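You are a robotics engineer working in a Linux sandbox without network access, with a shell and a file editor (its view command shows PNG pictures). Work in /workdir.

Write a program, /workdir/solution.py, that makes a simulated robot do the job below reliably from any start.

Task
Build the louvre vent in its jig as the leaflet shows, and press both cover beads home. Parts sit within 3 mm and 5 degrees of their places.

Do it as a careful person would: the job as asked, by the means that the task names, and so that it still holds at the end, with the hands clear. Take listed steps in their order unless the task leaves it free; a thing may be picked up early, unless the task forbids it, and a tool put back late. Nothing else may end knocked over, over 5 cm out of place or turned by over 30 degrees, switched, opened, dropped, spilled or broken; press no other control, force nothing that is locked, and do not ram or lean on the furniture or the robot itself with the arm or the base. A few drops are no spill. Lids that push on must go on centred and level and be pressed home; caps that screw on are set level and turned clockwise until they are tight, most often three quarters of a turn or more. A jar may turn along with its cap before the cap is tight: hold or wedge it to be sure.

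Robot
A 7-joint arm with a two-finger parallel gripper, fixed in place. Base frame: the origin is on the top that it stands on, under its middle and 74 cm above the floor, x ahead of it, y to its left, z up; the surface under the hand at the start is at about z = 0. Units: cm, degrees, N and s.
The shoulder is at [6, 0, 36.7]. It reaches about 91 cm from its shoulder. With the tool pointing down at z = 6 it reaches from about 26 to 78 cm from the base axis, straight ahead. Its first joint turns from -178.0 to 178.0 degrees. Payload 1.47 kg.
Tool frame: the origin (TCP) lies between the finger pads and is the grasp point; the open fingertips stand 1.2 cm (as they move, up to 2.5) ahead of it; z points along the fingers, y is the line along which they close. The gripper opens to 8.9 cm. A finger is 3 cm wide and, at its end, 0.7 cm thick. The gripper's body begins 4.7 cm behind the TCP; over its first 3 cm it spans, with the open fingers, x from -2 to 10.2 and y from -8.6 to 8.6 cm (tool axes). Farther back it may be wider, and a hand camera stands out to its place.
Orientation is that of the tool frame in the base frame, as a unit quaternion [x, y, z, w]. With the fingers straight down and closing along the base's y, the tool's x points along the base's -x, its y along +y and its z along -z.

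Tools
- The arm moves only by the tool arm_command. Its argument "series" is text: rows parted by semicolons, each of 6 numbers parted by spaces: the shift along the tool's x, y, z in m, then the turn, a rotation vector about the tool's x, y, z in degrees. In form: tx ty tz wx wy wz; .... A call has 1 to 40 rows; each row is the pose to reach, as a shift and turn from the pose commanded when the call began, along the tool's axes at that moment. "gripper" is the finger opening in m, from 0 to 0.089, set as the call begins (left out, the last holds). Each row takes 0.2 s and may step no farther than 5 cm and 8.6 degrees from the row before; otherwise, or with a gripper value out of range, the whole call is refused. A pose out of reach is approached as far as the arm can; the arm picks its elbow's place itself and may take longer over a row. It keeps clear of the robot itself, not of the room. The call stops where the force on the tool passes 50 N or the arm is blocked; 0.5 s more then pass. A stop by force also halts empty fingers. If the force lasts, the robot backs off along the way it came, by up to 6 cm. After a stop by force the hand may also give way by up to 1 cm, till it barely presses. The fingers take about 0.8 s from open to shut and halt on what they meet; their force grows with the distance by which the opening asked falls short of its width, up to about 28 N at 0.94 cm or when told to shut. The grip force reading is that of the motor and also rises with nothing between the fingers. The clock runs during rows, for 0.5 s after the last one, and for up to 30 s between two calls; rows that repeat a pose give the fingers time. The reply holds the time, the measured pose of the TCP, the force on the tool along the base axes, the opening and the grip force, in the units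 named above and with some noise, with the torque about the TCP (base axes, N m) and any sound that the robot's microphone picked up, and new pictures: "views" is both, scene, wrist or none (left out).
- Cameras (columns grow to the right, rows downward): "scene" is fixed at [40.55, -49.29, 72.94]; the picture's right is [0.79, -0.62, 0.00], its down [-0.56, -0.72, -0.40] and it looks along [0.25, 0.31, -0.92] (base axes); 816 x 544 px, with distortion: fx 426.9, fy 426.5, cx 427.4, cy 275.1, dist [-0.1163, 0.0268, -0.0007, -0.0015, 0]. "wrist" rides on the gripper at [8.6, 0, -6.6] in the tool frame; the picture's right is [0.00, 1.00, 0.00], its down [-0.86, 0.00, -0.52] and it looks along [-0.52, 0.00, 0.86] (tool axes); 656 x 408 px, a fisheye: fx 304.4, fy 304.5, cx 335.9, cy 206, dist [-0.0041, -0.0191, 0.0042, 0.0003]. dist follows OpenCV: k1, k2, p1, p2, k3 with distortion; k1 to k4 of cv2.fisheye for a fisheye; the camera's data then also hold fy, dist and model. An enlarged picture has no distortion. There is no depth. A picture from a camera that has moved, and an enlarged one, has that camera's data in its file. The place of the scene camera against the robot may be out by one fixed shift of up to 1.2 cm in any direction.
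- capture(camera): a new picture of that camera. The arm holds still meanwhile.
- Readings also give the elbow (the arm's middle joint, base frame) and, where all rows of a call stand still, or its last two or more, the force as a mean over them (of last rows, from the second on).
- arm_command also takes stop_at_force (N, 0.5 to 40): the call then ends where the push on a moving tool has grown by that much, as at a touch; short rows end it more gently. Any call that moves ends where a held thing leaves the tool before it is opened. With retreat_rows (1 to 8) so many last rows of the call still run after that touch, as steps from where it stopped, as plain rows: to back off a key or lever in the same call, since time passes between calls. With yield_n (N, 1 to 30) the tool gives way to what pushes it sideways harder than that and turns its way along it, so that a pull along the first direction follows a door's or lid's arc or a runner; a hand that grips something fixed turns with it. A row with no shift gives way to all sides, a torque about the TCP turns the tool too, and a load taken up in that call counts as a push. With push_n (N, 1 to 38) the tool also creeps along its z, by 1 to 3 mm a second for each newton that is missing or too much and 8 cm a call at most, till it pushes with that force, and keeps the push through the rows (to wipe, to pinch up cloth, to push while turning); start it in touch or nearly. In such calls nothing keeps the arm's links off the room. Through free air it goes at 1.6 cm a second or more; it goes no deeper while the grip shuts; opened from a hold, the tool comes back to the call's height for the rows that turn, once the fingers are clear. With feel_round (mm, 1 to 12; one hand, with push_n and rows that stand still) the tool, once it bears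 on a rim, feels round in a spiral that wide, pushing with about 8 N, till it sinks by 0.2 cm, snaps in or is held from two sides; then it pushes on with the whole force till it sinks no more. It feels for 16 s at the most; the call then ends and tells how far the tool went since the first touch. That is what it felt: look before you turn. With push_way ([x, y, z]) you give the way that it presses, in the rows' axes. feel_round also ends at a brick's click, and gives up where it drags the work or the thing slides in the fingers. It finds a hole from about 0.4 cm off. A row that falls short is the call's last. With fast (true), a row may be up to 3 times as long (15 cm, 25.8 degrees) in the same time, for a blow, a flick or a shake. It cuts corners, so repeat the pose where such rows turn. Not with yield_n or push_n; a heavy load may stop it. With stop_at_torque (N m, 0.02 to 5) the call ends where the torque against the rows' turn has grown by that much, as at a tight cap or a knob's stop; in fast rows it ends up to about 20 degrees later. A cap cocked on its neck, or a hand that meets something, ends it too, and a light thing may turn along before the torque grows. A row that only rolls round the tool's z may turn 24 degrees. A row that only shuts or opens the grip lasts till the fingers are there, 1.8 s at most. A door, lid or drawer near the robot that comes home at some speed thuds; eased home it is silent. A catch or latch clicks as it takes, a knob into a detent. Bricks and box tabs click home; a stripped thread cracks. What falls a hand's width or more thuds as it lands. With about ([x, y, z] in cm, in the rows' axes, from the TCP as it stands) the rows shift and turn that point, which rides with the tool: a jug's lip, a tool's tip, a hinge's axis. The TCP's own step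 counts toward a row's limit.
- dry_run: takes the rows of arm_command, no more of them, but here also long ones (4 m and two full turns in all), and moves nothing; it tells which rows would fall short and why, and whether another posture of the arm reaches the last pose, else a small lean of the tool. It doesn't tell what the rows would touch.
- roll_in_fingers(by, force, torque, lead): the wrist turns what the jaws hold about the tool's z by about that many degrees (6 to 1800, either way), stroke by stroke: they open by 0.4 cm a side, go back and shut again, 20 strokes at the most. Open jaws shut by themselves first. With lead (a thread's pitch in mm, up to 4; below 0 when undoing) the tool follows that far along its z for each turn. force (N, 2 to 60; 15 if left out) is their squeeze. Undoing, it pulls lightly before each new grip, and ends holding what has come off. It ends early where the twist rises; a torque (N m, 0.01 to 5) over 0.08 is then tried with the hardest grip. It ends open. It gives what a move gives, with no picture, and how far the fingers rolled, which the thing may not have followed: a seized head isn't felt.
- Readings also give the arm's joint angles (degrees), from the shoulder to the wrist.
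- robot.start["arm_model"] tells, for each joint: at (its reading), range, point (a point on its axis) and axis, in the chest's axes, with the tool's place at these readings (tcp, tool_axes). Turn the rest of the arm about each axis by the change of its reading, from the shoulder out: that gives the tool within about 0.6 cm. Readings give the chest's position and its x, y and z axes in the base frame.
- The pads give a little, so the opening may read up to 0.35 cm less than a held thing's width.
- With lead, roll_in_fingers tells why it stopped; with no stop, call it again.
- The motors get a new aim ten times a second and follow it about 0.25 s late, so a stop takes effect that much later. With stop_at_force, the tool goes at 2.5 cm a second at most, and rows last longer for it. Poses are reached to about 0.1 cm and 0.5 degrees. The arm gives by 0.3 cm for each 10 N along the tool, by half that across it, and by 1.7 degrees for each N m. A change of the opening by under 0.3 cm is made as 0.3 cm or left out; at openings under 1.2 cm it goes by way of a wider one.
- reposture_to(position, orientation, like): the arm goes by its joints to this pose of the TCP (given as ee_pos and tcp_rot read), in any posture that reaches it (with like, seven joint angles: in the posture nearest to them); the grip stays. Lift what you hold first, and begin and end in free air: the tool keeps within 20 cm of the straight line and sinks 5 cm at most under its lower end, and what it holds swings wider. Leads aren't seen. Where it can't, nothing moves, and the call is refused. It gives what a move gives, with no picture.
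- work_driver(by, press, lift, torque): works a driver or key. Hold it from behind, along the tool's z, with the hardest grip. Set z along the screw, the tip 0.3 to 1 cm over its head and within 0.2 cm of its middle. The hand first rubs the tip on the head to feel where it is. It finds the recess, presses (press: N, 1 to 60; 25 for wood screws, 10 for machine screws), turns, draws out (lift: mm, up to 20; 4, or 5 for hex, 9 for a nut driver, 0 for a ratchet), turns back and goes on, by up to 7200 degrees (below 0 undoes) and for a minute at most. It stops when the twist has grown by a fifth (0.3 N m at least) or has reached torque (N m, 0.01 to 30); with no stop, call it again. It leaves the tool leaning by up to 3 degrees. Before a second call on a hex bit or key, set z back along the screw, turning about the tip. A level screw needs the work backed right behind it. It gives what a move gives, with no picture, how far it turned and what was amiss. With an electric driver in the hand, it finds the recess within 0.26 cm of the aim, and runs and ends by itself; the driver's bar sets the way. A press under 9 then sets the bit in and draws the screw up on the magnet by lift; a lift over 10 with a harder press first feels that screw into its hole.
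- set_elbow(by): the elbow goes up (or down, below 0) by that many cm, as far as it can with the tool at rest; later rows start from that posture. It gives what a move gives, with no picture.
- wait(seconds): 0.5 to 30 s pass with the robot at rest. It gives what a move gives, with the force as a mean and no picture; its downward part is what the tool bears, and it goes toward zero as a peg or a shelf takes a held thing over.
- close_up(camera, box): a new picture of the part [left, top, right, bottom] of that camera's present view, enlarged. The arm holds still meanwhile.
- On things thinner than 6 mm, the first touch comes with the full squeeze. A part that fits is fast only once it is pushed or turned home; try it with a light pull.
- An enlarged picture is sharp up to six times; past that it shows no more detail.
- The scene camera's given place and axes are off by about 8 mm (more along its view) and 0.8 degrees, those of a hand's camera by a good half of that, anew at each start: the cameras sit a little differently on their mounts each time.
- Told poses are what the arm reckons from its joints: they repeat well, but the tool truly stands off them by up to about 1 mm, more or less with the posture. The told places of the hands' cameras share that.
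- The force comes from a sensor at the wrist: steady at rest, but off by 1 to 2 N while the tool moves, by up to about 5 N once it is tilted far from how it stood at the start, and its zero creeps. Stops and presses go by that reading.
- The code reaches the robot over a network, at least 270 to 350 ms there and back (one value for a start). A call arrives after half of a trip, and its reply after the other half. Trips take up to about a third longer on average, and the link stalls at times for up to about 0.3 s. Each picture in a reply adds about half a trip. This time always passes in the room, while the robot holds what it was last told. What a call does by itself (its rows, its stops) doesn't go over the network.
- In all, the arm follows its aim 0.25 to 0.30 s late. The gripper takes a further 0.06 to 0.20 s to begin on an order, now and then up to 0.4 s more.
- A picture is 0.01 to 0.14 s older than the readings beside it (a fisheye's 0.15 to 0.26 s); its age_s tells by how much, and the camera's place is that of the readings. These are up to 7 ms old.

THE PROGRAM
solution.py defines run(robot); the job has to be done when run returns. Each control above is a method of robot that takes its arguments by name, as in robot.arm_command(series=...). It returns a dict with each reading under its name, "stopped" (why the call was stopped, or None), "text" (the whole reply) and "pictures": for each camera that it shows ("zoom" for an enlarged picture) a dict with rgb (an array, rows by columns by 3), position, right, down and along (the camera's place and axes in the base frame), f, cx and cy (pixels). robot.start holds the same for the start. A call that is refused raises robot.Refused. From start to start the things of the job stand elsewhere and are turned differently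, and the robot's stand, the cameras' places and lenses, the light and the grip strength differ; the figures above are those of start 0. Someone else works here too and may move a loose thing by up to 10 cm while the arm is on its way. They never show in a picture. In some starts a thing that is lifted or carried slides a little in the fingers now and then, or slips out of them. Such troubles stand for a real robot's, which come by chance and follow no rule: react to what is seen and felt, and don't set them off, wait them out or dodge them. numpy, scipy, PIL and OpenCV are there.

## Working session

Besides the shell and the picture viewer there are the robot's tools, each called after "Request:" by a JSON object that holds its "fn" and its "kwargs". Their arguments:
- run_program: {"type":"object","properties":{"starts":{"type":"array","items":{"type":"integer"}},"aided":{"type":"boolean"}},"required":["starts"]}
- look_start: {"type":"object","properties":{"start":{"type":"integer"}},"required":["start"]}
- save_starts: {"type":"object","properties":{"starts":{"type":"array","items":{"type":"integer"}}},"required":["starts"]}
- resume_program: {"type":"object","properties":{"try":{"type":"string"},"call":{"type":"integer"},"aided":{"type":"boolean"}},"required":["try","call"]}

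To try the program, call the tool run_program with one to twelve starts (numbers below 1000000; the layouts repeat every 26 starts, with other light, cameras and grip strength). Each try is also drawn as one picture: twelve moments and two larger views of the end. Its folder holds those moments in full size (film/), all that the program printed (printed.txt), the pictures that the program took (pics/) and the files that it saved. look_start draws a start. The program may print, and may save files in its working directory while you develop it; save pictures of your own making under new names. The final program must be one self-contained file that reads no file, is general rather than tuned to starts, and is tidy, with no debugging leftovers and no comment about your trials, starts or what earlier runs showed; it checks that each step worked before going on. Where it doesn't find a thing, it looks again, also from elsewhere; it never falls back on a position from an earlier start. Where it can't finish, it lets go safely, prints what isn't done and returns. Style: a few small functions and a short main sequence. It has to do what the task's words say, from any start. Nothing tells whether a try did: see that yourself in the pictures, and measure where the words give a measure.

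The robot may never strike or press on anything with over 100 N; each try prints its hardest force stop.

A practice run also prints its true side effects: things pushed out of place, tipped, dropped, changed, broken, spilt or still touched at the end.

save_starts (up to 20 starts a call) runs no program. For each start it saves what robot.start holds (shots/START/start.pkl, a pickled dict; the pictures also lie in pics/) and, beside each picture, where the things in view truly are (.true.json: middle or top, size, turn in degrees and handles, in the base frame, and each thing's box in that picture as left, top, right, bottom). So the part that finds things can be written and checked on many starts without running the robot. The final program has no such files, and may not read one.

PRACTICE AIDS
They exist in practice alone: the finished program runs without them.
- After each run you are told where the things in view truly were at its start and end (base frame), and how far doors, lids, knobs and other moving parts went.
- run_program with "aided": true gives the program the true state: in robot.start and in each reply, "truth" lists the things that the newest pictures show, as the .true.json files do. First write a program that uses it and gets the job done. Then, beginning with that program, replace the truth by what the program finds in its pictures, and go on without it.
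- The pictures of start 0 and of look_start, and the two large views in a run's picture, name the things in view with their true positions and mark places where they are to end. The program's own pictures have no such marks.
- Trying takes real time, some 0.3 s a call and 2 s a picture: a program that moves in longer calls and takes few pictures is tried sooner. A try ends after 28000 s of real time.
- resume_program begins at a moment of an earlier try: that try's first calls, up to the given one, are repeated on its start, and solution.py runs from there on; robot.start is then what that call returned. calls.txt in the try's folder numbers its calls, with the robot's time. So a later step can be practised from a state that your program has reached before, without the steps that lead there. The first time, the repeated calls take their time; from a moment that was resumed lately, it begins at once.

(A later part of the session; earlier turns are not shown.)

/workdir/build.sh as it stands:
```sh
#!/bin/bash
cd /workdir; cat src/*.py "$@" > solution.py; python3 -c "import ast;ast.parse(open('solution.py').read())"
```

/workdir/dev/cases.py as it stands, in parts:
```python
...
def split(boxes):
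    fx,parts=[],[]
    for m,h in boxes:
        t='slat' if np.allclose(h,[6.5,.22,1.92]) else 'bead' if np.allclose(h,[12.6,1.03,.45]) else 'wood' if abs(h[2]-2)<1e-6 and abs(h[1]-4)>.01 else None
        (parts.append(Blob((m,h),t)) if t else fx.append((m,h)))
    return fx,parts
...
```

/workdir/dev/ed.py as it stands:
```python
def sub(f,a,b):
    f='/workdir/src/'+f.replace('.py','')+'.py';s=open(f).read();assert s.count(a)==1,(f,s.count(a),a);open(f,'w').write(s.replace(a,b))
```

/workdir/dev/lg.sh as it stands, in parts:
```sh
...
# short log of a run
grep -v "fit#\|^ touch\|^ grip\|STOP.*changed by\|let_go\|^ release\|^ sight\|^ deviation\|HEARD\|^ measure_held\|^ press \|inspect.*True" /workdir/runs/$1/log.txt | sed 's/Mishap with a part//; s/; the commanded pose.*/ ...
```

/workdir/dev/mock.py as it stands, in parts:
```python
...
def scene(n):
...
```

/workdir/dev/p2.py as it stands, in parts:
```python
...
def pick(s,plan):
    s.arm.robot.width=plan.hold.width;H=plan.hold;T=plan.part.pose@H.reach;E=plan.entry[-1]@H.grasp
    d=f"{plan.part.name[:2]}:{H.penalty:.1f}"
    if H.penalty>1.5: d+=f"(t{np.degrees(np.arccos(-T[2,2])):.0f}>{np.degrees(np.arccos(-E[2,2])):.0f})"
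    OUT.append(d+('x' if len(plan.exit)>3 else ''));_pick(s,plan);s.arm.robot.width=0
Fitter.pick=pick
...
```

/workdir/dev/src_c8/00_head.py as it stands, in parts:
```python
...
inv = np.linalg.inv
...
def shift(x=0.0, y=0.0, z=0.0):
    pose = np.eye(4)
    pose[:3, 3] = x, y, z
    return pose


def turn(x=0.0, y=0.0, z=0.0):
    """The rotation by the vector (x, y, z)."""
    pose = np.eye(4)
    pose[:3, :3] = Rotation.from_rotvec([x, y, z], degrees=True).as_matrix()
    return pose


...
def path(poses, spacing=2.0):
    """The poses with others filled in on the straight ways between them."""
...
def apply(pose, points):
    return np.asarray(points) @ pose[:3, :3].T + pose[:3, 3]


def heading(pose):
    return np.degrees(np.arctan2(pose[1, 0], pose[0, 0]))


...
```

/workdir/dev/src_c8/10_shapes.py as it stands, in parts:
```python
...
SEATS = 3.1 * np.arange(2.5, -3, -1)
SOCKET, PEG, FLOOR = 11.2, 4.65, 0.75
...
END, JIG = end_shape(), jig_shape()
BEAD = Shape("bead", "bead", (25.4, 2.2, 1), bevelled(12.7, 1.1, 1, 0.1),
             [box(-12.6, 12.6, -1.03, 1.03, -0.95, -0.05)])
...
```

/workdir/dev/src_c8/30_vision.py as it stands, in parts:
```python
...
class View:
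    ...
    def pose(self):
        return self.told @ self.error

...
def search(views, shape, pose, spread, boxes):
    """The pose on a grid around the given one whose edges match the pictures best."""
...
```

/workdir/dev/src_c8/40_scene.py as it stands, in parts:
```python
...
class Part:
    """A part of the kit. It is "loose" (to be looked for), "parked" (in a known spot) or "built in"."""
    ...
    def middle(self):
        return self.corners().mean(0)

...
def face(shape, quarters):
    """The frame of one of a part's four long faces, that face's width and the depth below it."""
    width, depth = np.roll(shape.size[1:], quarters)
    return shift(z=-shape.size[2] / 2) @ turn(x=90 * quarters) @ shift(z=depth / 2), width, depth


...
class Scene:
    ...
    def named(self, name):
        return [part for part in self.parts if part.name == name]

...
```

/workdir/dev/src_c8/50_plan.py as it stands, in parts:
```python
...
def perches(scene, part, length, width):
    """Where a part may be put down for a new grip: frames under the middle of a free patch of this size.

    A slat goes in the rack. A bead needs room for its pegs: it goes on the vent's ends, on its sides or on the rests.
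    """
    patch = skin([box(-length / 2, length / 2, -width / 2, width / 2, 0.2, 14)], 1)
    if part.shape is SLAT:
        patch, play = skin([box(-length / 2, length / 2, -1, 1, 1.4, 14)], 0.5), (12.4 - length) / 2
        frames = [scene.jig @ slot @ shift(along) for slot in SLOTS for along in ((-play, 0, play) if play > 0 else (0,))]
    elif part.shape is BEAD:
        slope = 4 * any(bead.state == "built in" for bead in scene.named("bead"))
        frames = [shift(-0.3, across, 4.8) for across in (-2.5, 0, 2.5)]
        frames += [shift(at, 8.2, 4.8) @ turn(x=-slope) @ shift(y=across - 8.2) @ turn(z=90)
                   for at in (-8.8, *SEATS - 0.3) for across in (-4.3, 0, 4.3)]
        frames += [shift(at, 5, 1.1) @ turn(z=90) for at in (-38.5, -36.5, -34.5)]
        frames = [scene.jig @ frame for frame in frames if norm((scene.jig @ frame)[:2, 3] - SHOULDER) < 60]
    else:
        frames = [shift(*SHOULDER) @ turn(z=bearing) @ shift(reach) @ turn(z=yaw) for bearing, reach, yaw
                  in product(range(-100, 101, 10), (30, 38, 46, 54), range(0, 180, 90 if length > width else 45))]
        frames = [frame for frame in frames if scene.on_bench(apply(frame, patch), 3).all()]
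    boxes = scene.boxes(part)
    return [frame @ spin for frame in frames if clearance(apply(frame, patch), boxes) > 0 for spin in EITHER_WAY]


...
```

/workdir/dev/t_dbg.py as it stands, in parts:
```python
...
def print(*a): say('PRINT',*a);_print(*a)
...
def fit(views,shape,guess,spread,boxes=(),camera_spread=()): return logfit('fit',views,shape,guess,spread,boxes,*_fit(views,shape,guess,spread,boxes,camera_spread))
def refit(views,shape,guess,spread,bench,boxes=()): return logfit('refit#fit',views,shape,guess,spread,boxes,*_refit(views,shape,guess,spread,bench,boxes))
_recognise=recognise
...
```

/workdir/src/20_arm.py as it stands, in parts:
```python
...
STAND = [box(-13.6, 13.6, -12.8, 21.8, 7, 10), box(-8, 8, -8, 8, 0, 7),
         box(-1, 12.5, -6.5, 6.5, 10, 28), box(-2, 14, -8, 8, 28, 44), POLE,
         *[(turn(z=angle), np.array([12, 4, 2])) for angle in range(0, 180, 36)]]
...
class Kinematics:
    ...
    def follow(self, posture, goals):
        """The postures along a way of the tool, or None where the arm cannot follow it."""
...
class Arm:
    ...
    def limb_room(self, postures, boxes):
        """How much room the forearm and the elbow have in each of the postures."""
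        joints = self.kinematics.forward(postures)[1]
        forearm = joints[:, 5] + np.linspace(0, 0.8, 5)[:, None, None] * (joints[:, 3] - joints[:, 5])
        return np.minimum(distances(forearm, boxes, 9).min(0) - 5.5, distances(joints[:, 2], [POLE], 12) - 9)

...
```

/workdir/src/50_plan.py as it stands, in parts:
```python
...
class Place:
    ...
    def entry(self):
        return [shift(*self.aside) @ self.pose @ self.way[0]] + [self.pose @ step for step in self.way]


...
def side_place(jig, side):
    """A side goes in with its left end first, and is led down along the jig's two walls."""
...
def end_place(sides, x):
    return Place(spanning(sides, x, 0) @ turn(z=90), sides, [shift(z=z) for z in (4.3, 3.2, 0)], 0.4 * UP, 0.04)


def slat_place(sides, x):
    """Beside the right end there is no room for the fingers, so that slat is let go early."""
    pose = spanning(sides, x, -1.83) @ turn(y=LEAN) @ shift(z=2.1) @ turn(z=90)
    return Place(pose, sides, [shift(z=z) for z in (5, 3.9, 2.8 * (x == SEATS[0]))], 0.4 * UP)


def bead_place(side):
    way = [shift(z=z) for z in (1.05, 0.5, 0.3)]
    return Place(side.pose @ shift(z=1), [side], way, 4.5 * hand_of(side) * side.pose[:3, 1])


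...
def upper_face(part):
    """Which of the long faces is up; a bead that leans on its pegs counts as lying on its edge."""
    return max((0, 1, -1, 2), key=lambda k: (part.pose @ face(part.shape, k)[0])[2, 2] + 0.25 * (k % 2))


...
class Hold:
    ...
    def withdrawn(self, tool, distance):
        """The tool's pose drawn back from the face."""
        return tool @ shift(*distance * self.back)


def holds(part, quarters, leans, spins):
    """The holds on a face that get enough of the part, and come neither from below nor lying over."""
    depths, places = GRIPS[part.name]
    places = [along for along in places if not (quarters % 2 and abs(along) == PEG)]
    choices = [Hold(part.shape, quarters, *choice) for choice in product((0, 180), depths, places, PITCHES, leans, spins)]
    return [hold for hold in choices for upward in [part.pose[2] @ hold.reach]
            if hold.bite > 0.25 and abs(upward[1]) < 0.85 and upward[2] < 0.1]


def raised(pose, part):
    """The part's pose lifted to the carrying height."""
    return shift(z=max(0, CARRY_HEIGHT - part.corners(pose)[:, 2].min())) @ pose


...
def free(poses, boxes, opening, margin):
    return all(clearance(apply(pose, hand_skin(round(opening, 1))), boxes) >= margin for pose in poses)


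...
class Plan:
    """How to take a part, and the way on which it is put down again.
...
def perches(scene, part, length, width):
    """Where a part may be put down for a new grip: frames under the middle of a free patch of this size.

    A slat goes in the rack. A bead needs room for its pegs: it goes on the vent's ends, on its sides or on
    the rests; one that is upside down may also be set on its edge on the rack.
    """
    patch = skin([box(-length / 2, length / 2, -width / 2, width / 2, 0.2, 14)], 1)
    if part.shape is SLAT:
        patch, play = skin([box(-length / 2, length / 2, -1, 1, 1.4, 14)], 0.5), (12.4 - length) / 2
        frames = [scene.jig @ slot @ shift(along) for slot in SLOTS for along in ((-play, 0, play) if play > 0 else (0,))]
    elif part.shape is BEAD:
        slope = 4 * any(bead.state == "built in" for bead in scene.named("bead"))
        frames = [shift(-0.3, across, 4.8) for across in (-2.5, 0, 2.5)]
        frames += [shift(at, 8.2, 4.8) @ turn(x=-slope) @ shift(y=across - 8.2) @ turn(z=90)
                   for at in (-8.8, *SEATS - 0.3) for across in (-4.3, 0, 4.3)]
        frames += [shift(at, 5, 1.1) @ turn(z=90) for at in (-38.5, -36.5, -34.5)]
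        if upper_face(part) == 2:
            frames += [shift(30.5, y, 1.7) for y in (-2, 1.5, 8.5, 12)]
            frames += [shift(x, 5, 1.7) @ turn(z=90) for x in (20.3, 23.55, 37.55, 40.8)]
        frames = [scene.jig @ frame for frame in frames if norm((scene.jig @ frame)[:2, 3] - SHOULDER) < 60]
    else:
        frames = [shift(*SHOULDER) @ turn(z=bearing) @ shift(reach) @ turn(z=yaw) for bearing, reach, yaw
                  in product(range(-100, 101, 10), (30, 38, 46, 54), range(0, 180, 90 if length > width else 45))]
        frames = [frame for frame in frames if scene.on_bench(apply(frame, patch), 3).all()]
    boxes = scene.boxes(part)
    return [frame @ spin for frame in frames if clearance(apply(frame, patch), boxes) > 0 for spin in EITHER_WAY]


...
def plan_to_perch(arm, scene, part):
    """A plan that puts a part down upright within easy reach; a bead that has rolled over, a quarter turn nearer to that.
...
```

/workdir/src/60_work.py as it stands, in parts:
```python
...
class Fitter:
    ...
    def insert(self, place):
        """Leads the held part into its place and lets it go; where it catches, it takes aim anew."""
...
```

```bash
cd /workdir/dev && cat > /tmp/d5.py <<'EOF'
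import sys; sys.path.insert(0,'/workdir/dev')
from mock import *
import collections
def lay(part,k,m):
    F,w,d=face(part.shape,k);part.pose=shift(m[0],m[1],d)@turn(z=heading(part.pose))@inv(F)
n=int(sys.argv[1])
r,arm,sc=scene(n);J=Part(JIG,sc.jig)
for s in sc.named('side'): s.pose=side_place(J,s).pose
sides=sorted(sc.named('side'),key=hand_of,reverse=True)
for e,x in zip(sc.named('end'),(SOCKET,-SOCKET)): e.pose=end_place(sides,x).pose
for e,x in zip(sc.named('slat'),SEATS): e.pose=slat_place(sides,x).pose
a,b=sorted(sc.named('bead'),key=lambda b:-b.pose[2,2]);m=b.middle();a.pose=bead_place(sides[0]).pose
for p in sc.parts: p.state='built in'
b.state='loose';lay(b,2,m)
print('jig',sc.jig[:2,3].round(),heading(sc.jig),'bead',m.round())
fr=perches(sc,b,*b.shape.size[:2]+(0,1.8));print([tuple(apply(inv(sc.jig),f[:3,3]).round(1).tolist()) for f in fr[::2]])
C=collections.Counter()
_pick=Plan.can_pick
def cp(s,p): r=_pick(s,p);C['pick',r]+=1;return r
Plan.can_pick=cp
def can_place(self, entries):
    arm, grasp, opening = self.arm, self.hold.grasp, self.hold.width + 0.7
    entries = [(entry, penalty) for entry, penalty in entries if free([entry[-1] @ grasp], self.boxes, opening, 0)]
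    if entries:
        postures, costs = arm.kinematics.postures([entry[-1] @ grasp for entry, _ in entries])
        for k,(e,_) in enumerate(entries):
            key=tuple(apply(inv(sc.jig),e[-1][:3,3]).round().tolist()[:2])+tuple((inv(sc.jig)@e[-1]@grasp)[:3,2].round().tolist())
            if not np.isfinite(costs[k,0]): C[key,'ik']+=1;continue
            way = [pose @ grasp for pose in [raised(e[0], self.part), *e][::-1]]
            way.insert(0, self.hold.withdrawn(way[0], 8))
            if not free(path(way),self.boxes,opening,0): C[key,'hand']+=1
            elif not free(path(way),STAND[:4],opening,.99): C[key,'stand']+=1
            else:
                f=[arm.kinematics.follow(p,path(way)) for p in postures[k]]
                f=[x for x in f if x is not None]
                C[key,'follow' if not f else 'limb%.0f'%max(arm.limb_room(x,self.boxes).min() for x in f)]+=1
    return False
Plan.can_place=can_place
try: plan_to_perch(arm,sc,b)
except NoWay: pass
for k,v in sorted(C.items(),key=str): print(k,v)
EOF
OMP_NUM_THREADS=1 python3 /tmp/d5.py 1 | cut -c1-400 | head -60
```

```text
jig [30.  2.] -89.99999999999999 bead [33. 49.  2.]
[(-0.3, -2.5, 4.8), (-0.3, 0.0, 4.8), (-0.3, 2.5, 4.8), (-8.8, 0.0, 5.4), (7.5, 0.0, 5.4), (4.4, 0.0, 5.4), (1.2, 0.0, 5.4), (-1.8, 0.0, 5.4), (-4.9, 0.0, 5.4), (-8.0, 0.0, 5.4), (-38.5, 5.0, 1.1), (-36.5, 5.0, 1.1), (-34.5, 5.0, 1.1), (30.5, -2.0, 1.7), (30.5, 1.5, 1.7), (30.5, 8.5, 1.7), (30.5, 12.0, 1.7), (23.6, 5.0, 1.7), (37.6, 5.0, 1.7), (40.8, 5.0, 1.7)]
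('pick', False) 370
('pick', True) 86
```

```bash
cd /workdir && python3 - <<'EOF'
import sys; sys.path.insert(0,'dev')
from ed import sub
sub('50_plan','''        if upper_face(part) == 2:
            frames += [shift(30.5, y, 1.7) for y in (-2, 1.5, 8.5, 12)]
            frames += [shift(x, 5, 1.7) @ turn(z=90) for x in (20.3, 23.55, 37.55, 40.8)]
''','')
sub('50_plan','''    A slat goes in the rack. A bead needs room for its pegs: it goes on the vent's ends, on its sides or on
    the rests; one that is upside down may also be set on its edge on the rack.
''','''    A slat goes in the rack. A bead needs room for its pegs: it goes on the vent's ends, on its sides or on the rests.
''')
sub('50_plan','''    places = [along for along in places if not (quarters % 2 and abs(along) == PEG)]
''','''    if part.shape is BEAD and quarters:  # clear of its pegs, and also by an end that will overhang its perch
        places = (7.5, 0, -7.5, 10.7, -10.7)
''')
sub('50_plan','for across in (-4.3, 0, 4.3)]','for across in (-4.3, -2, 0, 2, 4.3)]')
EOF
./build.sh; cd dev; (OMP_NUM_THREADS=1 timeout 550 python3 p5.py 1 2 8 10 11 > /tmp/a.txt 2>&1 &); OMP_NUM_THREADS=1 timeout 550 python3 p5.py 15 18 23 12 > /tmp/b.txt 2>&1; sleep 30; cat /tmp/a.txt /tmp/b.txt
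```

```text
1 [ 7. -2.  7.] yaw-90 pen2.5 awk[0.1 0.1] [ 1. -2.  7.] yaw-90 pen2.6 awk[0.  0.2] PLACE 7s
2 NO 10s
8 NO 18s
10 [ 4. -2.  7.] yaw-90 pen1.5 awk[0.  0.2] [ 1. -2.  7.] yaw-90 pen2.6 awk[0.1 0.2] PLACE 4s
11 [-8. -4.  7.] yaw-90 pen1.2 awk[0.  0.4] [ 1. -2.  7.] yaw90 pen1.1 awk[0.  0.3] PLACE 2s
15 [ 4. -2.  7.] yaw-90 pen1.5 awk[0.  0.2] [ 1. -2.  7.] yaw-90 pen2.6 awk[0.1 0.2] PLACE 4s
18 [ 7. -2.  7.] yaw90 pen2.5 awk[0.2 0.1] [ 1. -2.  7.] yaw90 pen2.6 awk[0.  0.2] PLACE 10s
23 NO 1s
12 [ 1. -4.  7.] yaw-90 pen0.7 awk[0.  0.2] [ 1. -4.  7.] yaw-90 pen0.7 awk[0.  0.3] PLACE 3s
```

```bash
cd /workdir/dev; sed -i "s/('x' if len(plan.exit)>3 else '')/('x' if norm((plan.exit[2]-plan.exit[1])[:3,3])>.1 else '')/" p2.py; (OMP_NUM_THREADS=1 timeout 550 python3 p2.py - 13 4 8 23 > /tmp/a.txt 2>&1 &); OMP_NUM_THREADS=1 timeout 550 python3 p2.py - 11 16 17 > /tmp/b.txt 2>&1; sleep 60; cat /tmp/a.txt /tmp/b.txt | sed 's/si.*sl:[^ ]* //'; cd ..; ./build.sh dev/t_dbg.py; cp -r src dev/src_c9
```

```text
13 ~1 be:0.7 ~2 PARK[ 0. -4.] be:1.1 ~1 PARK[ 3. -4.] be:3.2(t15>15) ~1 ~1 be:0.0 ~2 39s
4 ~1 be:0.7 ~1 PARK[-0. -4.] be:1.7(t15>15) ~1 be:0.0 ~2 32s
8 be:0.7 ~3 PARK[ 7. -4.] be:3.2(t15>15) ~2 be:0.0 ~2 39s
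23 ~1 ~2 ~1 be:2.0(t16>8) ~1 PARK[-2. -2.] be:1.5 be:3.0(t24>13) PARK[ 1. -2.] be:1.5 54s
11 ~1 ~1 be:0.7 ~2 PARK[ 0. -4.] be:3.2(t15>15) ~1 be:0.0 ~2 36s
16 ~1 ~1 be:3.7(t20>42) ~2 PARK[ 4. -4.] be:3.2(t15>15) ~1 ~1 be:0.0 ~3 38s
17 be:3.7(t20>42) ~2 PARK[ 0. -4.] be:2.5(t15>15) be:0.0 ~1 ~1 39s
```

Request:
{"fn": "run_program", "kwargs": {"starts": [101,99,78,81,82,87,91,92,103,94]}}

```text
start 101: the program ran to its end; ended at 1123 s after 564 calls; force stops 0; side effects: none; picture: runs/025_start101/film.png
truly, at the start (base frame, cm): louvre slat middle [35.0, 15.7, 2.5], turned -90.0 degrees; louvre slat middle [35.0, 12.2, 2.5], turned -90.0 degrees; louvre slat middle [35.0, 8.7, 2.5], turned -90.0 degrees; louvre slat middle [35.0, 5.2, 2.5], turned -90.0 degrees; louvre slat middle [35.0, 1.7, 2.5], turned -90.0 degrees; louvre slat middle [35.0, -1.8, 2.5], turned -90.0 degrees; louvre side middle [24.7, 60.0, 2.0], turned -2.0 degrees; louvre end middle [19.0, -5.0, 2.0], turned 107.0 degrees; louvre side middle [20.2, 66.8, 2.0], turned -1.0 degrees; louvre end middle [55.2, 12.5, 2.0], turned -177.0 degrees; cover bead middle [35.0, 71.3, 1.2], turned 0.0 degrees; cover bead middle [24.5, 78.5, 1.1], turned 164.0 degrees; leaflet middle [52.2, 43.0, 13.3], turned -91.0 degrees
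truly, at the end (base frame, cm): louvre slat middle [30.1, 29.8, 3.0], turned -90.0 degrees; louvre slat middle [30.1, 32.9, 3.0], turned -90.0 degrees; louvre slat middle [30.1, 36.0, 3.0], turned -90.0 degrees; louvre slat middle [30.0, 39.1, 3.0], turned -90.0 degrees; louvre slat middle [30.0, 42.2, 3.0], turned 90.0 degrees; louvre slat middle [30.1, 45.3, 3.0], turned 90.0 degrees; louvre side middle [22.9, 37.5, 2.8], turned -90.0 degrees; louvre end middle [30.0, 48.7, 2.8], turned -90.0 degrees; louvre side middle [37.1, 37.5, 2.8], turned -90.0 degrees; louvre end middle [30.0, 26.3, 2.8], turned -90.0 degrees; cover bead middle [37.1, 37.5, 4.9], turned -90.0 degrees; cover bead middle [22.9, 37.5, 4.9], turned -90.0 degrees; leaflet middle [52.2, 43.0, 13.3], turned -91.0 degrees
Mishap with a part (side): the hand was stopped (stopped in row 8: the held thing left the tool; the commanded pose is now the measured one).
Mishap with a part (end): the arm was stopped on its way (the held thing left the tool; the commanded pose is now the measured one).
Mishap with a part (slat): the hand was stopped (stopped in row 8: the held thing left the tool; the commanded pose is now the measured one).
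The vent is built and both beads have snapped home.

start 99: the program ran to its end; ended at 1204 s after 623 calls; force stops 0; side effects: none; picture: runs/025_start99/film.png
truly, at the start (base frame, cm): louvre slat middle [70.2, -13.6, 2.5], turned -45.0 degrees; louvre slat middle [72.7, -16.1, 2.5], turned -45.0 degrees; louvre slat middle [75.1, -18.5, 2.5], turned -45.0 degrees; louvre slat middle [77.6, -21.0, 2.5], turned -45.0 degrees; louvre slat middle [80.1, -23.5, 2.5], turned -45.0 degrees; louvre slat middle [82.6, -26.0, 2.5], turned -45.0 degrees; louvre side middle [32.5, 8.8, 2.0], turned 47.0 degrees; louvre end middle [48.0, -23.7, 2.0], turned -138.0 degrees; louvre side middle [30.8, 14.6, 2.0], turned 47.0 degrees; louvre end middle [46.5, -35.6, 2.0], turned 30.0 degrees; cover bead middle [25.8, 33.9, 0.9], turned -135.0 degrees; cover bead middle [30.0, 25.0, 1.2], turned 56.0 degrees
truly, at the end (base frame, cm): louvre slat middle [56.8, -7.2, 3.0], turned 135.0 degrees; louvre slat middle [54.6, -5.0, 3.0], turned -45.0 degrees; louvre slat middle [52.4, -2.9, 3.0], turned -45.0 degrees; louvre slat middle [50.2, -0.7, 3.0], turned -45.0 degrees; louvre slat middle [48.0, 1.5, 3.0], turned -45.0 degrees; louvre slat middle [45.8, 3.7, 3.0], turned -45.0 degrees; louvre side middle [46.3, -6.8, 2.8], turned -45.0 degrees; louvre end middle [43.4, 6.2, 2.8], turned -45.0 degrees; louvre side middle [56.3, 3.3, 2.8], turned -45.0 degrees; louvre end middle [59.2, -9.7, 2.8], turned -45.0 degrees; cover bead middle [56.3, 3.3, 4.9], turned 135.0 degrees; cover bead middle [46.3, -6.8, 4.9], turned -45.0 degrees; leaflet middle [64.8, 16.6, 13.3], turned -48.0 degrees
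Mishap with a part (slat): it does not go in.
The vent is built and both beads have snapped home.

start 78: the program ran to its end; ended at 1670 s after 840 calls; force stops 0; side effects: none; picture: runs/025_start78/film.png
truly, at the start (base frame, cm): louvre slat middle [40.0, -29.3, 2.5], turned -90.0 degrees; louvre slat middle [40.0, -32.8, 2.5], turned -90.0 degrees; louvre slat middle [40.0, -36.3, 2.5], turned -90.0 degrees; louvre slat middle [40.0, -39.8, 2.5], turned -90.0 degrees; louvre slat middle [40.0, -43.3, 2.5], turned -90.0 degrees; louvre slat middle [40.0, -46.8, 2.5], turned -90.0 degrees; louvre side middle [21.5, 13.5, 2.0], turned -7.0 degrees; louvre end middle [17.2, -34.2, 2.0], turned -111.0 degrees; louvre side middle [28.9, 20.0, 2.0], turned -3.0 degrees; louvre end middle [55.9, -54.1, 2.0], turned 125.0 degrees; cover bead middle [40.0, 26.3, 1.2], turned 0.0 degrees; cover bead middle [35.0, 35.0, 0.9], turned -171.0 degrees; leaflet middle [57.8, -5.0, 13.3], turned -89.0 degrees
truly, at the end (base frame, cm): louvre slat middle [35.0, -15.3, 3.0], turned 90.0 degrees; louvre slat middle [35.0, -12.2, 3.0], turned 90.0 degrees; louvre slat middle [35.0, -9.1, 3.0], turned 90.0 degrees; louvre slat middle [35.0, -6.0, 3.0], turned 90.0 degrees; louvre slat middle [35.0, -2.9, 3.0], turned -90.0 degrees; louvre slat middle [35.0, 0.2, 3.0], turned -90.0 degrees; louvre side middle [27.9, -7.5, 2.8], turned -90.0 degrees; louvre end middle [35.0, 3.7, 2.8], turned -90.0 degrees; louvre side middle [42.1, -7.5, 2.8], turned -90.0 degrees; louvre end middle [35.0, -18.7, 2.8], turned -90.0 degrees; cover bead middle [27.9, -7.5, 4.9], turned 90.0 degrees; cover bead middle [42.1, -7.5, 4.9], turned 90.0 degrees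; leaflet middle [57.8, -5.0, 13.3], turned -89.0 degrees
Mishap with a part (side): the hand was stopped (stopped in row 10: the held thing left the tool; the commanded pose is now the measured one).
Mishap with a part (end): the hand was stopped (stopped in row 8: the held thing left the tool; the commanded pose is now the measured one).
Mishap with a part (slat): the arm was stopped on its way (the held thing left the tool; the commanded pose is now the measured one).
Mishap with a part (slat): the arm was stopped on its way (the held thing left the tool; the commanded pose is now the measured one).
Mishap with a part (slat): it does not go in.
The vent is built and both beads have snapped home.

start 81: the program ran to its end; ended at 963 s after 479 calls; force stops 0; side effects: none; picture: runs/025_start81/film.png
truly, at the start (base frame, cm): louvre slat middle [41.9, 7.6, 2.5], turned -45.0 degrees; louvre slat middle [44.4, 5.1, 2.5], turned -45.0 degrees; louvre slat middle [46.8, 2.7, 2.5], turned -45.0 degrees; louvre slat middle [49.3, 0.2, 2.5], turned -45.0 degrees; louvre slat middle [51.8, -2.3, 2.5], turned -45.0 degrees; louvre slat middle [54.3, -4.8, 2.5], turned -45.0 degrees; louvre side middle [5.5, 29.7, 2.0], turned 58.0 degrees; louvre end middle [41.6, -17.5, 2.0], turned 113.0 degrees; louvre side middle [-2.6, 35.0, 2.0], turned 58.0 degrees; louvre end middle [27.5, -0.9, 2.0], turned -47.0 degrees; cover bead middle [-8.2, 42.4, 1.1], turned 36.0 degrees; cover bead middle [-13.3, 48.0, 0.9], turned -134.0 degrees; leaflet middle [37.0, 38.3, 13.3], turned -45.0 degrees
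truly, at the end (base frame, cm): louvre slat middle [28.5, 14.0, 3.0], turned 135.0 degrees; louvre slat middle [26.3, 16.2, 3.0], turned 135.0 degrees; louvre slat middle [24.1, 18.4, 3.0], turned -45.0 degrees; louvre slat middle [21.9, 20.5, 3.0], turned -45.0 degrees; louvre slat middle [19.7, 22.8, 3.0], turned -45.0 degrees; louvre slat middle [17.5, 24.9, 3.0], turned -45.0 degrees; louvre side middle [17.9, 14.4, 2.8], turned -45.0 degrees; louvre end middle [30.9, 11.5, 2.8], turned 135.0 degrees; louvre side middle [28.0, 24.5, 2.8], turned -45.0 degrees; louvre end middle [15.1, 27.4, 2.8], turned -45.0 degrees; cover bead middle [17.9, 14.4, 4.9], turned -45.0 degrees; cover bead middle [28.0, 24.5, 4.9], turned -45.0 degrees; leaflet middle [37.0, 38.3, 13.3], turned -45.0 degrees
The vent is built and both beads have snapped home.

start 82: the program ran to its end; ended at 1049 s after 521 calls; force stops 0; side effects: none; picture: runs/025_start82/film.png
truly, at the start (base frame, cm): louvre slat middle [41.9, 14.7, 2.5], turned -45.0 degrees; louvre slat middle [44.4, 12.2, 2.5], turned -45.0 degrees; louvre slat middle [46.8, 9.7, 2.5], turned -45.0 degrees; louvre slat middle [49.3, 7.3, 2.5], turned -45.0 degrees; louvre slat middle [51.8, 4.8, 2.5], turned -45.0 degrees; louvre slat middle [54.3, 2.3, 2.5], turned -45.0 degrees; louvre side middle [1.9, 34.0, 2.0], turned 58.0 degrees; louvre end middle [34.3, -15.6, 2.0], turned -2.0 degrees; louvre side middle [2.1, 43.8, 2.0], turned 45.0 degrees; louvre end middle [65.4, -1.5, 2.0], turned -131.0 degrees; cover bead middle [6.3, 58.1, 1.1], turned 57.0 degrees; cover bead middle [-8.5, 57.1, 1.1], turned -124.0 degrees; leaflet middle [37.6, 45.4, 13.3], turned -45.0 degrees
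truly, at the end (base frame, cm): louvre slat middle [28.5, 21.0, 3.0], turned -45.0 degrees; louvre slat middle [26.3, 23.2, 3.0], turned -45.0 degrees; louvre slat middle [24.1, 25.4, 3.0], turned -45.0 degrees; louvre slat middle [21.9, 27.6, 3.0], turned -45.0 degrees; louvre slat middle [19.7, 29.8, 3.0], turned -45.0 degrees; louvre slat middle [17.5, 32.0, 3.0], turned -45.0 degrees; louvre side middle [18.0, 21.5, 2.8], turned -45.0 degrees; louvre end middle [15.1, 34.4, 2.8], turned 135.0 degrees; louvre side middle [28.0, 31.5, 2.8], turned -45.0 degrees; louvre end middle [30.9, 18.6, 2.8], turned -45.0 degrees; cover bead middle [28.0, 31.5, 4.9], turned 135.0 degrees; cover bead middle [18.0, 21.5, 4.9], turned -45.0 degrees; leaflet middle [37.6, 45.4, 13.3], turned -45.0 degrees
Mishap with a part (side): the fingers did not close on it.
The vent is built and both beads have snapped home.

start 87: the program ran to its end; ended at 1160 s after 591 calls; force stops 0; side effects: none; picture: runs/025_start87/film.png
truly, at the start (base frame, cm): louvre slat middle [40.0, -19.3, 2.5], turned -90.0 degrees; louvre slat middle [40.0, -22.8, 2.5], turned -90.0 degrees; louvre slat middle [40.0, -26.3, 2.5], turned -90.0 degrees; louvre slat middle [40.0, -29.8, 2.5], turned -90.0 degrees; louvre slat middle [40.0, -33.3, 2.5], turned -90.0 degrees; louvre slat middle [40.0, -36.8, 2.5], turned -90.0 degrees; louvre side middle [28.4, 22.5, 2.0], turned -176.0 degrees; louvre end middle [20.2, 2.4, 2.0], turned -150.0 degrees; louvre side middle [26.5, 29.6, 2.0], turned 9.0 degrees; louvre end middle [12.9, -20.2, 2.0], turned 141.0 degrees; cover bead middle [40.0, 36.3, 1.2], turned 0.0 degrees; cover bead middle [37.1, 48.8, 1.0], turned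 -134.0 degrees; leaflet middle [58.7, 5.5, 13.3], turned -90.0 degrees
truly, at the end (base frame, cm): louvre slat middle [35.0, -5.2, 3.0], turned 90.0 degrees; louvre slat middle [35.0, -2.1, 3.0], turned -90.0 degrees; louvre slat middle [35.0, 1.0, 3.0], turned -90.0 degrees; louvre slat middle [35.0, 4.1, 3.0], turned -90.0 degrees; louvre slat middle [35.0, 7.2, 3.0], turned -90.0 degrees; louvre slat middle [35.0, 10.3, 3.0], turned -90.0 degrees; louvre side middle [27.9, 2.5, 2.8], turned -90.0 degrees; louvre end middle [35.0, 13.7, 2.8], turned -90.0 degrees; louvre side middle [42.1, 2.5, 2.8], turned -90.0 degrees; louvre end middle [35.0, -8.7, 2.8], turned -90.0 degrees; cover bead middle [42.1, 2.5, 4.9], turned 90.0 degrees; cover bead middle [27.9, 2.5, 4.9], turned 90.0 degrees; leaflet middle [58.7, 5.5, 13.3], turned -90.0 degrees
Mishap with a part (end): the hand was stopped (row 4 (row 4: joint 4 at its end (1 is at the shoulder); short by 0.9 cm and 0.0 degrees)).
Mishap with a part (end): the hand was stopped (row 4 (row 4: joint 4 at its end (1 is at the shoulder); short by 0.9 cm and 0.0 degrees)).
Mishap with a part (slat): the hand was stopped (stopped in row 8: the held thing left the tool; the commanded pose is now the measured one).
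The vent is built and both beads have snapped home.

start 91: the program ran to its end; ended at 1068 s after 552 calls; force stops 0; side effects: none; picture: runs/025_start91/film.png
truly, at the start (base frame, cm): louvre slat middle [40.0, -29.3, 2.5], turned -90.0 degrees; louvre slat middle [40.0, -32.8, 2.5], turned -90.0 degrees; louvre slat middle [40.0, -36.3, 2.5], turned -90.0 degrees; louvre slat middle [40.0, -39.8, 2.5], turned -90.0 degrees; louvre slat middle [40.0, -43.3, 2.5], turned -90.0 degrees; louvre slat middle [40.0, -46.8, 2.5], turned -90.0 degrees; louvre side middle [23.5, 9.1, 2.0], turned 11.0 degrees; louvre end middle [3.5, -26.1, 2.0], turned -101.0 degrees; louvre side middle [27.1, 19.0, 2.0], turned -4.0 degrees; louvre end middle [15.9, -36.5, 2.0], turned -167.0 degrees; cover bead middle [40.0, 26.3, 1.2], turned 0.0 degrees; cover bead middle [34.2, 37.4, 0.9], turned -176.0 degrees
truly, at the end (base frame, cm): louvre slat middle [35.0, -15.3, 3.0], turned -90.0 degrees; louvre slat middle [35.0, -12.2, 3.0], turned -90.0 degrees; louvre slat middle [35.1, -9.1, 3.0], turned -90.0 degrees; louvre slat middle [35.1, -6.0, 3.0], turned -90.0 degrees; louvre slat middle [35.0, -2.9, 3.0], turned -90.0 degrees; louvre slat middle [35.0, 0.2, 3.0], turned -90.0 degrees; louvre side middle [27.9, -7.5, 2.8], turned -90.0 degrees; louvre end middle [35.0, 3.7, 2.8], turned -90.0 degrees; louvre side middle [42.1, -7.5, 2.8], turned -90.0 degrees; louvre end middle [35.0, -18.7, 2.8], turned -90.0 degrees; cover bead middle [42.1, -7.5, 4.9], turned -90.0 degrees; cover bead middle [27.9, -7.5, 4.9], turned -90.0 degrees; leaflet middle [57.6, -0.4, 13.3], turned -87.0 degrees
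The vent is built and both beads have snapped home.

start 92: the program ran to its end; ended at 926 s after 462 calls; force stops 0; side effects: none; picture: runs/025_start92/film.png
truly, at the start (base frame, cm): louvre slat middle [40.0, -24.3, 2.5], turned -90.0 degrees; louvre slat middle [40.0, -27.8, 2.5], turned -90.0 degrees; louvre slat middle [40.0, -31.3, 2.5], turned -90.0 degrees; louvre slat middle [40.0, -34.8, 2.5], turned -90.0 degrees; louvre slat middle [40.0, -38.3, 2.5], turned -90.0 degrees; louvre slat middle [40.0, -41.8, 2.5], turned -90.0 degrees; louvre side middle [21.7, 15.0, 2.0], turned -4.0 degrees; louvre end middle [21.7, -25.2, 2.0], turned -4.0 degrees; louvre side middle [29.5, 22.9, 2.0], turned 1.0 degrees; louvre end middle [18.1, -38.2, 2.0], turned 102.0 degrees; cover bead middle [40.0, 31.3, 1.2], turned 0.0 degrees; cover bead middle [36.4, 45.6, 0.9], turned -38.0 degrees
truly, at the end (base frame, cm): louvre slat middle [35.1, -10.3, 3.0], turned -90.0 degrees; louvre slat middle [35.0, -7.2, 3.0], turned -90.0 degrees; louvre slat middle [35.0, -4.1, 3.0], turned 90.0 degrees; louvre slat middle [35.0, -1.0, 3.0], turned 90.0 degrees; louvre slat middle [35.0, 2.1, 3.0], turned 90.0 degrees; louvre slat middle [35.0, 5.2, 3.0], turned 90.0 degrees; louvre side middle [27.9, -2.5, 2.8], turned -90.0 degrees; louvre end middle [35.0, -13.7, 2.8], turned 90.0 degrees; louvre side middle [42.1, -2.5, 2.8], turned -90.0 degrees; louvre end middle [35.0, 8.7, 2.8], turned 90.0 degrees; cover bead middle [27.9, -2.5, 4.9], turned 90.0 degrees; cover bead middle [42.1, -2.5, 4.9], turned -90.0 degrees; leaflet middle [57.1, 3.6, 13.3], turned -90.0 degrees
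The vent is built and both beads have snapped home.

start 103: the program ran to its end; ended at 1231 s after 636 calls; force stops 0; side effects: none; picture: runs/025_start103/film.png
truly, at the start (base frame, cm): louvre slat middle [63.1, -6.5, 2.5], turned -45.0 degrees; louvre slat middle [65.6, -9.0, 2.5], turned -45.0 degrees; louvre slat middle [68.1, -11.5, 2.5], turned -45.0 degrees; louvre slat middle [70.5, -13.9, 2.5], turned -45.0 degrees; louvre slat middle [73.0, -16.4, 2.5], turned -45.0 degrees; louvre slat middle [75.5, -18.9, 2.5], turned -45.0 degrees; louvre side middle [24.5, 7.6, 2.0], turned 67.0 degrees; louvre end middle [76.7, -32.0, 2.0], turned 154.0 degrees; louvre side middle [22.4, 23.9, 2.0], turned 52.0 degrees; louvre end middle [58.7, -27.7, 2.0], turned 109.0 degrees; cover bead middle [23.8, 32.7, 1.2], turned 45.0 degrees; cover bead middle [14.1, 39.9, 1.0], turned -161.0 degrees; leaflet middle [54.2, 27.6, 13.3], turned -45.0 degrees
truly, at the end (base frame, cm): louvre slat middle [49.7, -0.1, 3.0], turned 135.0 degrees; louvre slat middle [47.5, 2.0, 3.0], turned -45.0 degrees; louvre slat middle [45.3, 4.2, 3.0], turned 135.0 degrees; louvre slat middle [43.2, 6.4, 3.0], turned 135.0 degrees; louvre slat middle [40.9, 8.6, 3.0], turned 135.0 degrees; louvre slat middle [38.8, 10.8, 3.0], turned -45.0 degrees; louvre side middle [39.2, 0.3, 2.8], turned -45.0 degrees; louvre end middle [36.3, 13.3, 2.8], turned -45.0 degrees; louvre side middle [49.2, 10.4, 2.8], turned -45.0 degrees; louvre end middle [52.1, -2.6, 2.8], turned 135.0 degrees; cover bead middle [49.2, 10.4, 4.9], turned -45.0 degrees; cover bead middle [39.2, 0.3, 4.9], turned 135.0 degrees; leaflet middle [54.2, 27.6, 13.3], turned -45.0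 degrees
Mishap with a part (end): the hand was stopped (stopped in row 8: the held thing left the tool; the commanded pose is now the measured one).
Mishap with a part (slat): it does not go in.
The vent is built and both beads have snapped home.

start 94: the program ran to its end; ended at 1106 s after 576 calls; force stops 0; side effects: none; picture: runs/025_start94/film.png
truly, at the start (base frame, cm): louvre slat middle [40.0, -29.3, 2.5], turned -90.0 degrees; louvre slat middle [40.0, -32.8, 2.5], turned -90.0 degrees; louvre slat middle [40.0, -36.3, 2.5], turned -90.0 degrees; louvre slat middle [40.0, -39.8, 2.5], turned -90.0 degrees; louvre slat middle [40.0, -43.3, 2.5], turned -90.0 degrees; louvre slat middle [40.0, -46.8, 2.5], turned -90.0 degrees; louvre side middle [32.1, 11.1, 2.0], turned 3.0 degrees; louvre end middle [16.5, -28.9, 2.0], turned 63.0 degrees; louvre side middle [38.0, 20.4, 2.0], turned 1.0 degrees; louvre end middle [35.3, -54.3, 2.0], turned 126.0 degrees; cover bead middle [40.0, 26.3, 1.2], turned 0.0 degrees; cover bead middle [42.7, 40.6, 0.8], turned 139.0 degrees; leaflet middle [58.7, -4.5, 13.3], turned -90.0 degrees
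truly, at the end (base frame, cm): louvre slat middle [35.1, -15.3, 3.0], turned 90.0 degrees; louvre slat middle [35.1, -12.2, 3.0], turned 90.0 degrees; louvre slat middle [35.1, -9.1, 3.0], turned 90.0 degrees; louvre slat middle [35.1, -6.0, 3.0], turned -90.0 degrees; louvre slat middle [35.0, -2.9, 3.0], turned 90.0 degrees; louvre slat middle [35.0, 0.2, 3.0], turned 90.0 degrees; louvre side middle [27.9, -7.5, 2.8], turned -90.0 degrees; louvre end middle [35.0, 3.7, 2.8], turned 90.0 degrees; louvre side middle [42.1, -7.5, 2.8], turned -90.0 degrees; louvre end middle [35.0, -18.8, 2.8], turned 90.0 degrees; cover bead middle [42.1, -7.5, 4.9], turned -90.0 degrees; cover bead middle [27.9, -7.5, 4.9], turned 90.0 degrees; leaflet middle [58.7, -4.5, 13.3], turned -90.0 degrees
The vent is built and both beads have snapped home.
```

```bash
cd /workdir && python3 dev/s1.py 25 | tail -3 | cut -c1-600; for r in 99 78 103; do echo "--- $r"; n=$(grep -n "does not go in" runs/025_start$r/log.txt | head -1 | cut -d: -f1); head -$n runs/025_start$r/log.txt | tac | sed '/^ pick/q' | tac | grep -v "STOP.*changed" | grep "pick\|fit#\|sight\|touch" | sed 's/ t[0-9.]* / /; s/   */ /g; s/refit#fit/refit/' | cut -c1-120 | head -16; done
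```

```text
side 
end 25:101=.YY 25:103=Y.Y 25:78=...Y.Y 25:81=.YY 25:82=.YY 25:87=Y..Y 25:91=.Y...Y 25:94=.........Y..Y 25:99=.YY
slat 25:103=Y.........NYYYYY 25:78=YYY.........NYYY 25:87=...YYY....YYY 25:91=YY.YYYY 25:99=YYYYY.........NY
--- 99
 pick c328 grasp [ 3.63 -0. -1.4 0. -15. 0. ] to [-6.44 0. 4.58] roll 40
 fit#133 slat v[54] 0.66 d=[-0.02 0.02 0. 0. 0.02 -0.08]
 refit#134 slat v[54] 0.71 d=[-0.33 0.02 0.07 0.02 1.06 -0.06]
 fit#135 group v[54] 0.85 d=[ 0.1 -0.01 0.07 0.03 0.15 -0.07]
 sight c336 seat [ 0.1 -0.01 0.07 0.03 0.15 -0.07]
 touch c339 left 2.99 [ 1.16 -0.12 2.75 -0.18 0.15 -0.33] F[0.4 0.8 2.1]
 fit#136 slat v[55] 0.47 d=[-0. -0.01 0.01 -0. 0. -0.05]
 refit#137 slat v[55] 0.62 d=[-0.09 -0.01 0.29 -0. 1.36 -0.04]
 fit#138 group v[55] 0.85 d=[0.06 0.01 0.04 0.06 0.18 0.01]
 sight c344 seat [0.06 0.01 0.04 0.06 0.18 0.01]
 touch c347 left 3.28 [ 1.42 -0.11 2.95 -0.1 0.23 -0.24] F[0.3 0.2 0.8]
 fit#139 slat v[56] 0.57 d=[ 0.01 0. 0.01 -0. 0.02 -0.05]
 refit#140 slat v[56] 0.62 d=[-0.14 -0.01 0.15 0.01 1.63 -0.05]
 fit#141 group v[56] 0.87 d=[0.04 0. 0.05 0.05 0.14 0.05]
 sight c352 seat [0.04 0. 0.05 0.05 0.14 0.05]
 touch c355 left 3.31 [ 1.35 -0.08 3.02 0.03 0.08 0.01] F[ 0.6 -0.4 0.8]
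--- 78
 pick c492 grasp [ 1. -0. -0.9 0. 0. 0. ] to [-0.24 0. 4.58] roll 40
 fit#198 slat v[80] 0.80 d=[ 0.01 0. 0. 0.01 -0.01 -0.03]
 refit#199 slat v[80] 0.83 d=[ 0.47 0. -0.05 0.01 -0.81 -0.06]
 fit#200 group v[80] 0.93 d=[ 0.01 -0.03 0.04 -0.09 0.02 -0.02]
 sight c501 seat [ 0.01 -0.03 0.04 -0.09 0.02 -0.02]
 fit#201 slat v[81] 0.78 d=[ 0.02 -0. 0. 0.01 -0.01 -0.05]
 refit#202 slat v[81] 0.81 d=[ 0.48 0. -0.05 0.01 -0.81 -0.09]
 fit#203 group v[81] 0.95 d=[ 0.01 -0.01 0.06 -0.09 0.03 -0.02]
 sight c508 seat [ 0.01 -0.01 0.06 -0.09 0.03 -0.02]
 fit#204 slat v[82] 0.76 d=[ 0.01 0. -0. 0.01 -0.02 -0.06]
 refit#205 slat v[82] 0.83 d=[ 0.48 0.01 -0.08 0.01 -1.43 -0.08]
 fit#206 group v[82] 0.92 d=[-0. -0.02 0.05 -0.08 0.01 -0.01]
 sight c515 seat [-0. -0.02 0.05 -0.08 0.01 -0.01]
 fit#207 slat v[83] 0.83 d=[ 0.01 -0.01 0.01 0. -0.02 -0.04]
 refit#208 slat v[83] 0.85 d=[ 0.18 -0.01 -0.07 0.02 -1.28 -0.05]
 fit#209 group v[83] 0.90 d=[ 0.02 -0.04 0.05 -0.09 0.01 0.01]
--- 103
 pick c266 grasp [ 1. -0. -1.35 0. -0. -0. ] to [5.96 0. 4.58] roll 40
 fit#113 slat v[49] 0.79 d=[-0.02 -0.02 -0.01 0. 0.02 -0.13]
 refit#114 slat v[49] 0.80 d=[-0.16 -0.01 -0.15 -0. 0.88 -0.09]
 fit#115 group v[49] 0.88 d=[ 0.04 -0.03 0.02 0.01 0.09 -0.05]
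 sight c273 seat [ 0.04 -0.03 0.02 0.01 0.09 -0.05]
 touch c276 left 0.49 [-0.08 0.03 0.48 -0.06 0.5 0.04] F[-0.3 -3.5 9.4]
 fit#116 slat v[50] 0.80 d=[-0.06 -0.01 -0.02 0. 0.01 -0.08]
 refit#117 slat v[50] 0.82 d=[-0.07 -0. -0.16 -0. -0.32 -0.03]
 fit#118 group v[50] 0.87 d=[ 0.03 -0.05 0.02 0.05 0.11 -0. ]
 sight c281 seat [ 0.03 -0.05 0.02 0.05 0.11 -0. ]
 touch c284 left 0.45 [-0.04 -0. 0.45 -0.07 0.38 -0.02] F[-0.6 -4.6 6.5]
 fit#119 slat v[51] 0.81 d=[-0.03 -0.02 -0.02 0. -0.02 -0.03]
 refit#120 slat v[51] 0.82 d=[-0.01 -0.01 -0.16 -0. -0.16 -0.01]
 fit#121 group v[51] 0.87 d=[ 0.05 -0.05 0.03 0.05 0.12 -0.03]
 sight c289 seat [ 0.05 -0.05 0.03 0.05 0.12 -0.03]
 fit#122 slat v[52] 0.70 d=[-0. -0. 0. 0. 0.01 -0.12]
```

```bash
cd /workdir && cat > dev/s2.py <<'EOF'
# firm vs slid fit at each sighting, with outcome
import glob,re,collections,sys,numpy as np
R=collections.defaultdict(list)
vec=lambda l:np.array(l.split('[')[-1].split(']')[0].split(),float)
for f in sorted(glob.glob('/workdir/runs/0[12]*/log.txt')):
    if int(f.split('/')[-2][:3])<int(sys.argv[1]) or f.split('/')[-2] in('023_start10','023_start52','024_start61'): continue
    L=open(f).read().split('\n');name=None;first=True
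    for i,l in enumerate(L):
        if l.startswith('== '): name=l.split()[1]
        if l.startswith(' pick'): first=True
        if l.startswith(' sight') and 'refit' in L[i-3]:
            a,b=L[i-4],L[i-3];sa,sb=(float(x.split('] ')[1].split()[0]) for x in (a,b));d=vec(b)-vec(a);out='?'
            for m in L[i+1:i+40]:
                if m.startswith(' deviation'): out='Y';break
                if m.startswith(' sight') or m.startswith('PRINT'): out='n';break
            R[name].append((f.split('/')[-2],first,sa,sb,d,out,re.search(r'v\[[^]]*\]',a).group(0)));first=False
for name,r in R.items():
    print(name)
    for lo,hi in ((-1,-.02),(-.02,0.005),(0.005,.025),(.025,.045),(.045,.065),(.065,1)):
        for big in (0,1):
            s=[x for x in r if x[1] and lo<=x[3]-x[2]<hi and (abs(x[4][0])>.15)==big]
            if s: print(f'   gain {lo}..{hi} dx>.15:{big} n={len(s)} ok={sum(x[5]=="Y" for x in s)}',' '.join(f'{x[0][1:].replace("_start",":")}{x[6]}{x[4][0]:.2f}{x[5]}' for x in s) if big and len(s)<14 else '')
EOF
python3 dev/s2.py 19 | cut -c1-330
```

```text
side
   gain -1..-0.02 dx>.15:0 n=6 ok=6 
   gain -1..-0.02 dx>.15:1 n=3 ok=3 20:39v[17]0.17Y 24:10v[27]0.24Y 24:66v[17]0.19Y
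   gain -0.02..0.005 dx>.15:0 n=50 ok=50 
   gain -0.02..0.005 dx>.15:1 n=1 ok=0 24:74v[48]-0.38n
   gain 0.005..0.025 dx>.15:0 n=13 ok=13 
   gain 0.065..1 dx>.15:0 n=10 ok=9 
   gain 0.065..1 dx>.15:1 n=1 ok=0 20:39v[22]-0.42n
end
   gain -1..-0.02 dx>.15:0 n=8 ok=4 
   gain -0.02..0.005 dx>.15:0 n=56 ok=39 
   gain 0.005..0.025 dx>.15:0 n=9 ok=3 
   gain 0.025..0.045 dx>.15:0 n=2 ok=2 
   gain 0.065..1 dx>.15:0 n=4 ok=1 
slat
   gain -1..-0.02 dx>.15:0 n=11 ok=11 
   gain -1..-0.02 dx>.15:1 n=1 ok=1 20:29v[37]-0.21Y
   gain -0.02..0.005 dx>.15:0 n=101 ok=94 
   gain -0.02..0.005 dx>.15:1 n=1 ok=0 24:10v[98]0.20n
   gain 0.005..0.025 dx>.15:0 n=63 ok=58 
   gain 0.005..0.025 dx>.15:1 n=1 ok=1 23:70v[62]0.17Y
   gain 0.025..0.045 dx>.15:0 n=13 ok=10 
   gain 0.025..0.045 dx>.15:1 n=2 ok=0 23:12v[102]-0.25n 25:78v[80]0.46n
   gain 0.045..0.065 dx>.15:0 n=4 ok=1 
   gain 0.045..0.065 dx>.15:1 n=3 ok=1 20:51v[69]-0.16Y 24:10v[69]-0.25n 25:99v[54]-0.31n
   gain 0.065..1 dx>.15:0 n=1 ok=0 
   gain 0.065..1 dx>.15:1 n=2 ok=1 24:10v[84]-0.48n 24:75v[157]-0.37Y
bead
   gain -1..-0.02 dx>.15:0 n=11 ok=10 
   gain -1..-0.02 dx>.15:1 n=1 ok=1 20:47v[66]-0.19Y
   gain -0.02..0.005 dx>.15:0 n=24 ok=23 
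   gain -0.02..0.005 dx>.15:1 n=2 ok=1 20:15v[64]0.18n 24:52v[122]-0.16Y
   gain 0.005..0.025 dx>.15:0 n=10 ok=10 
   gain 0.025..0.045 dx>.15:0 n=2 ok=2 
   gain 0.025..0.045 dx>.15:1 n=3 ok=2 23:69v[175]0.16Y 24:12v[127]-0.17n 25:82v[75]0.19Y
   gain 0.045..0.065 dx>.15:0 n=3 ok=3 
   gain 0.065..1 dx>.15:0 n=3 ok=3 
   gain 0.065..1 dx>.15:1 n=1 ok=1 25:78v[117]-0.49Y
```

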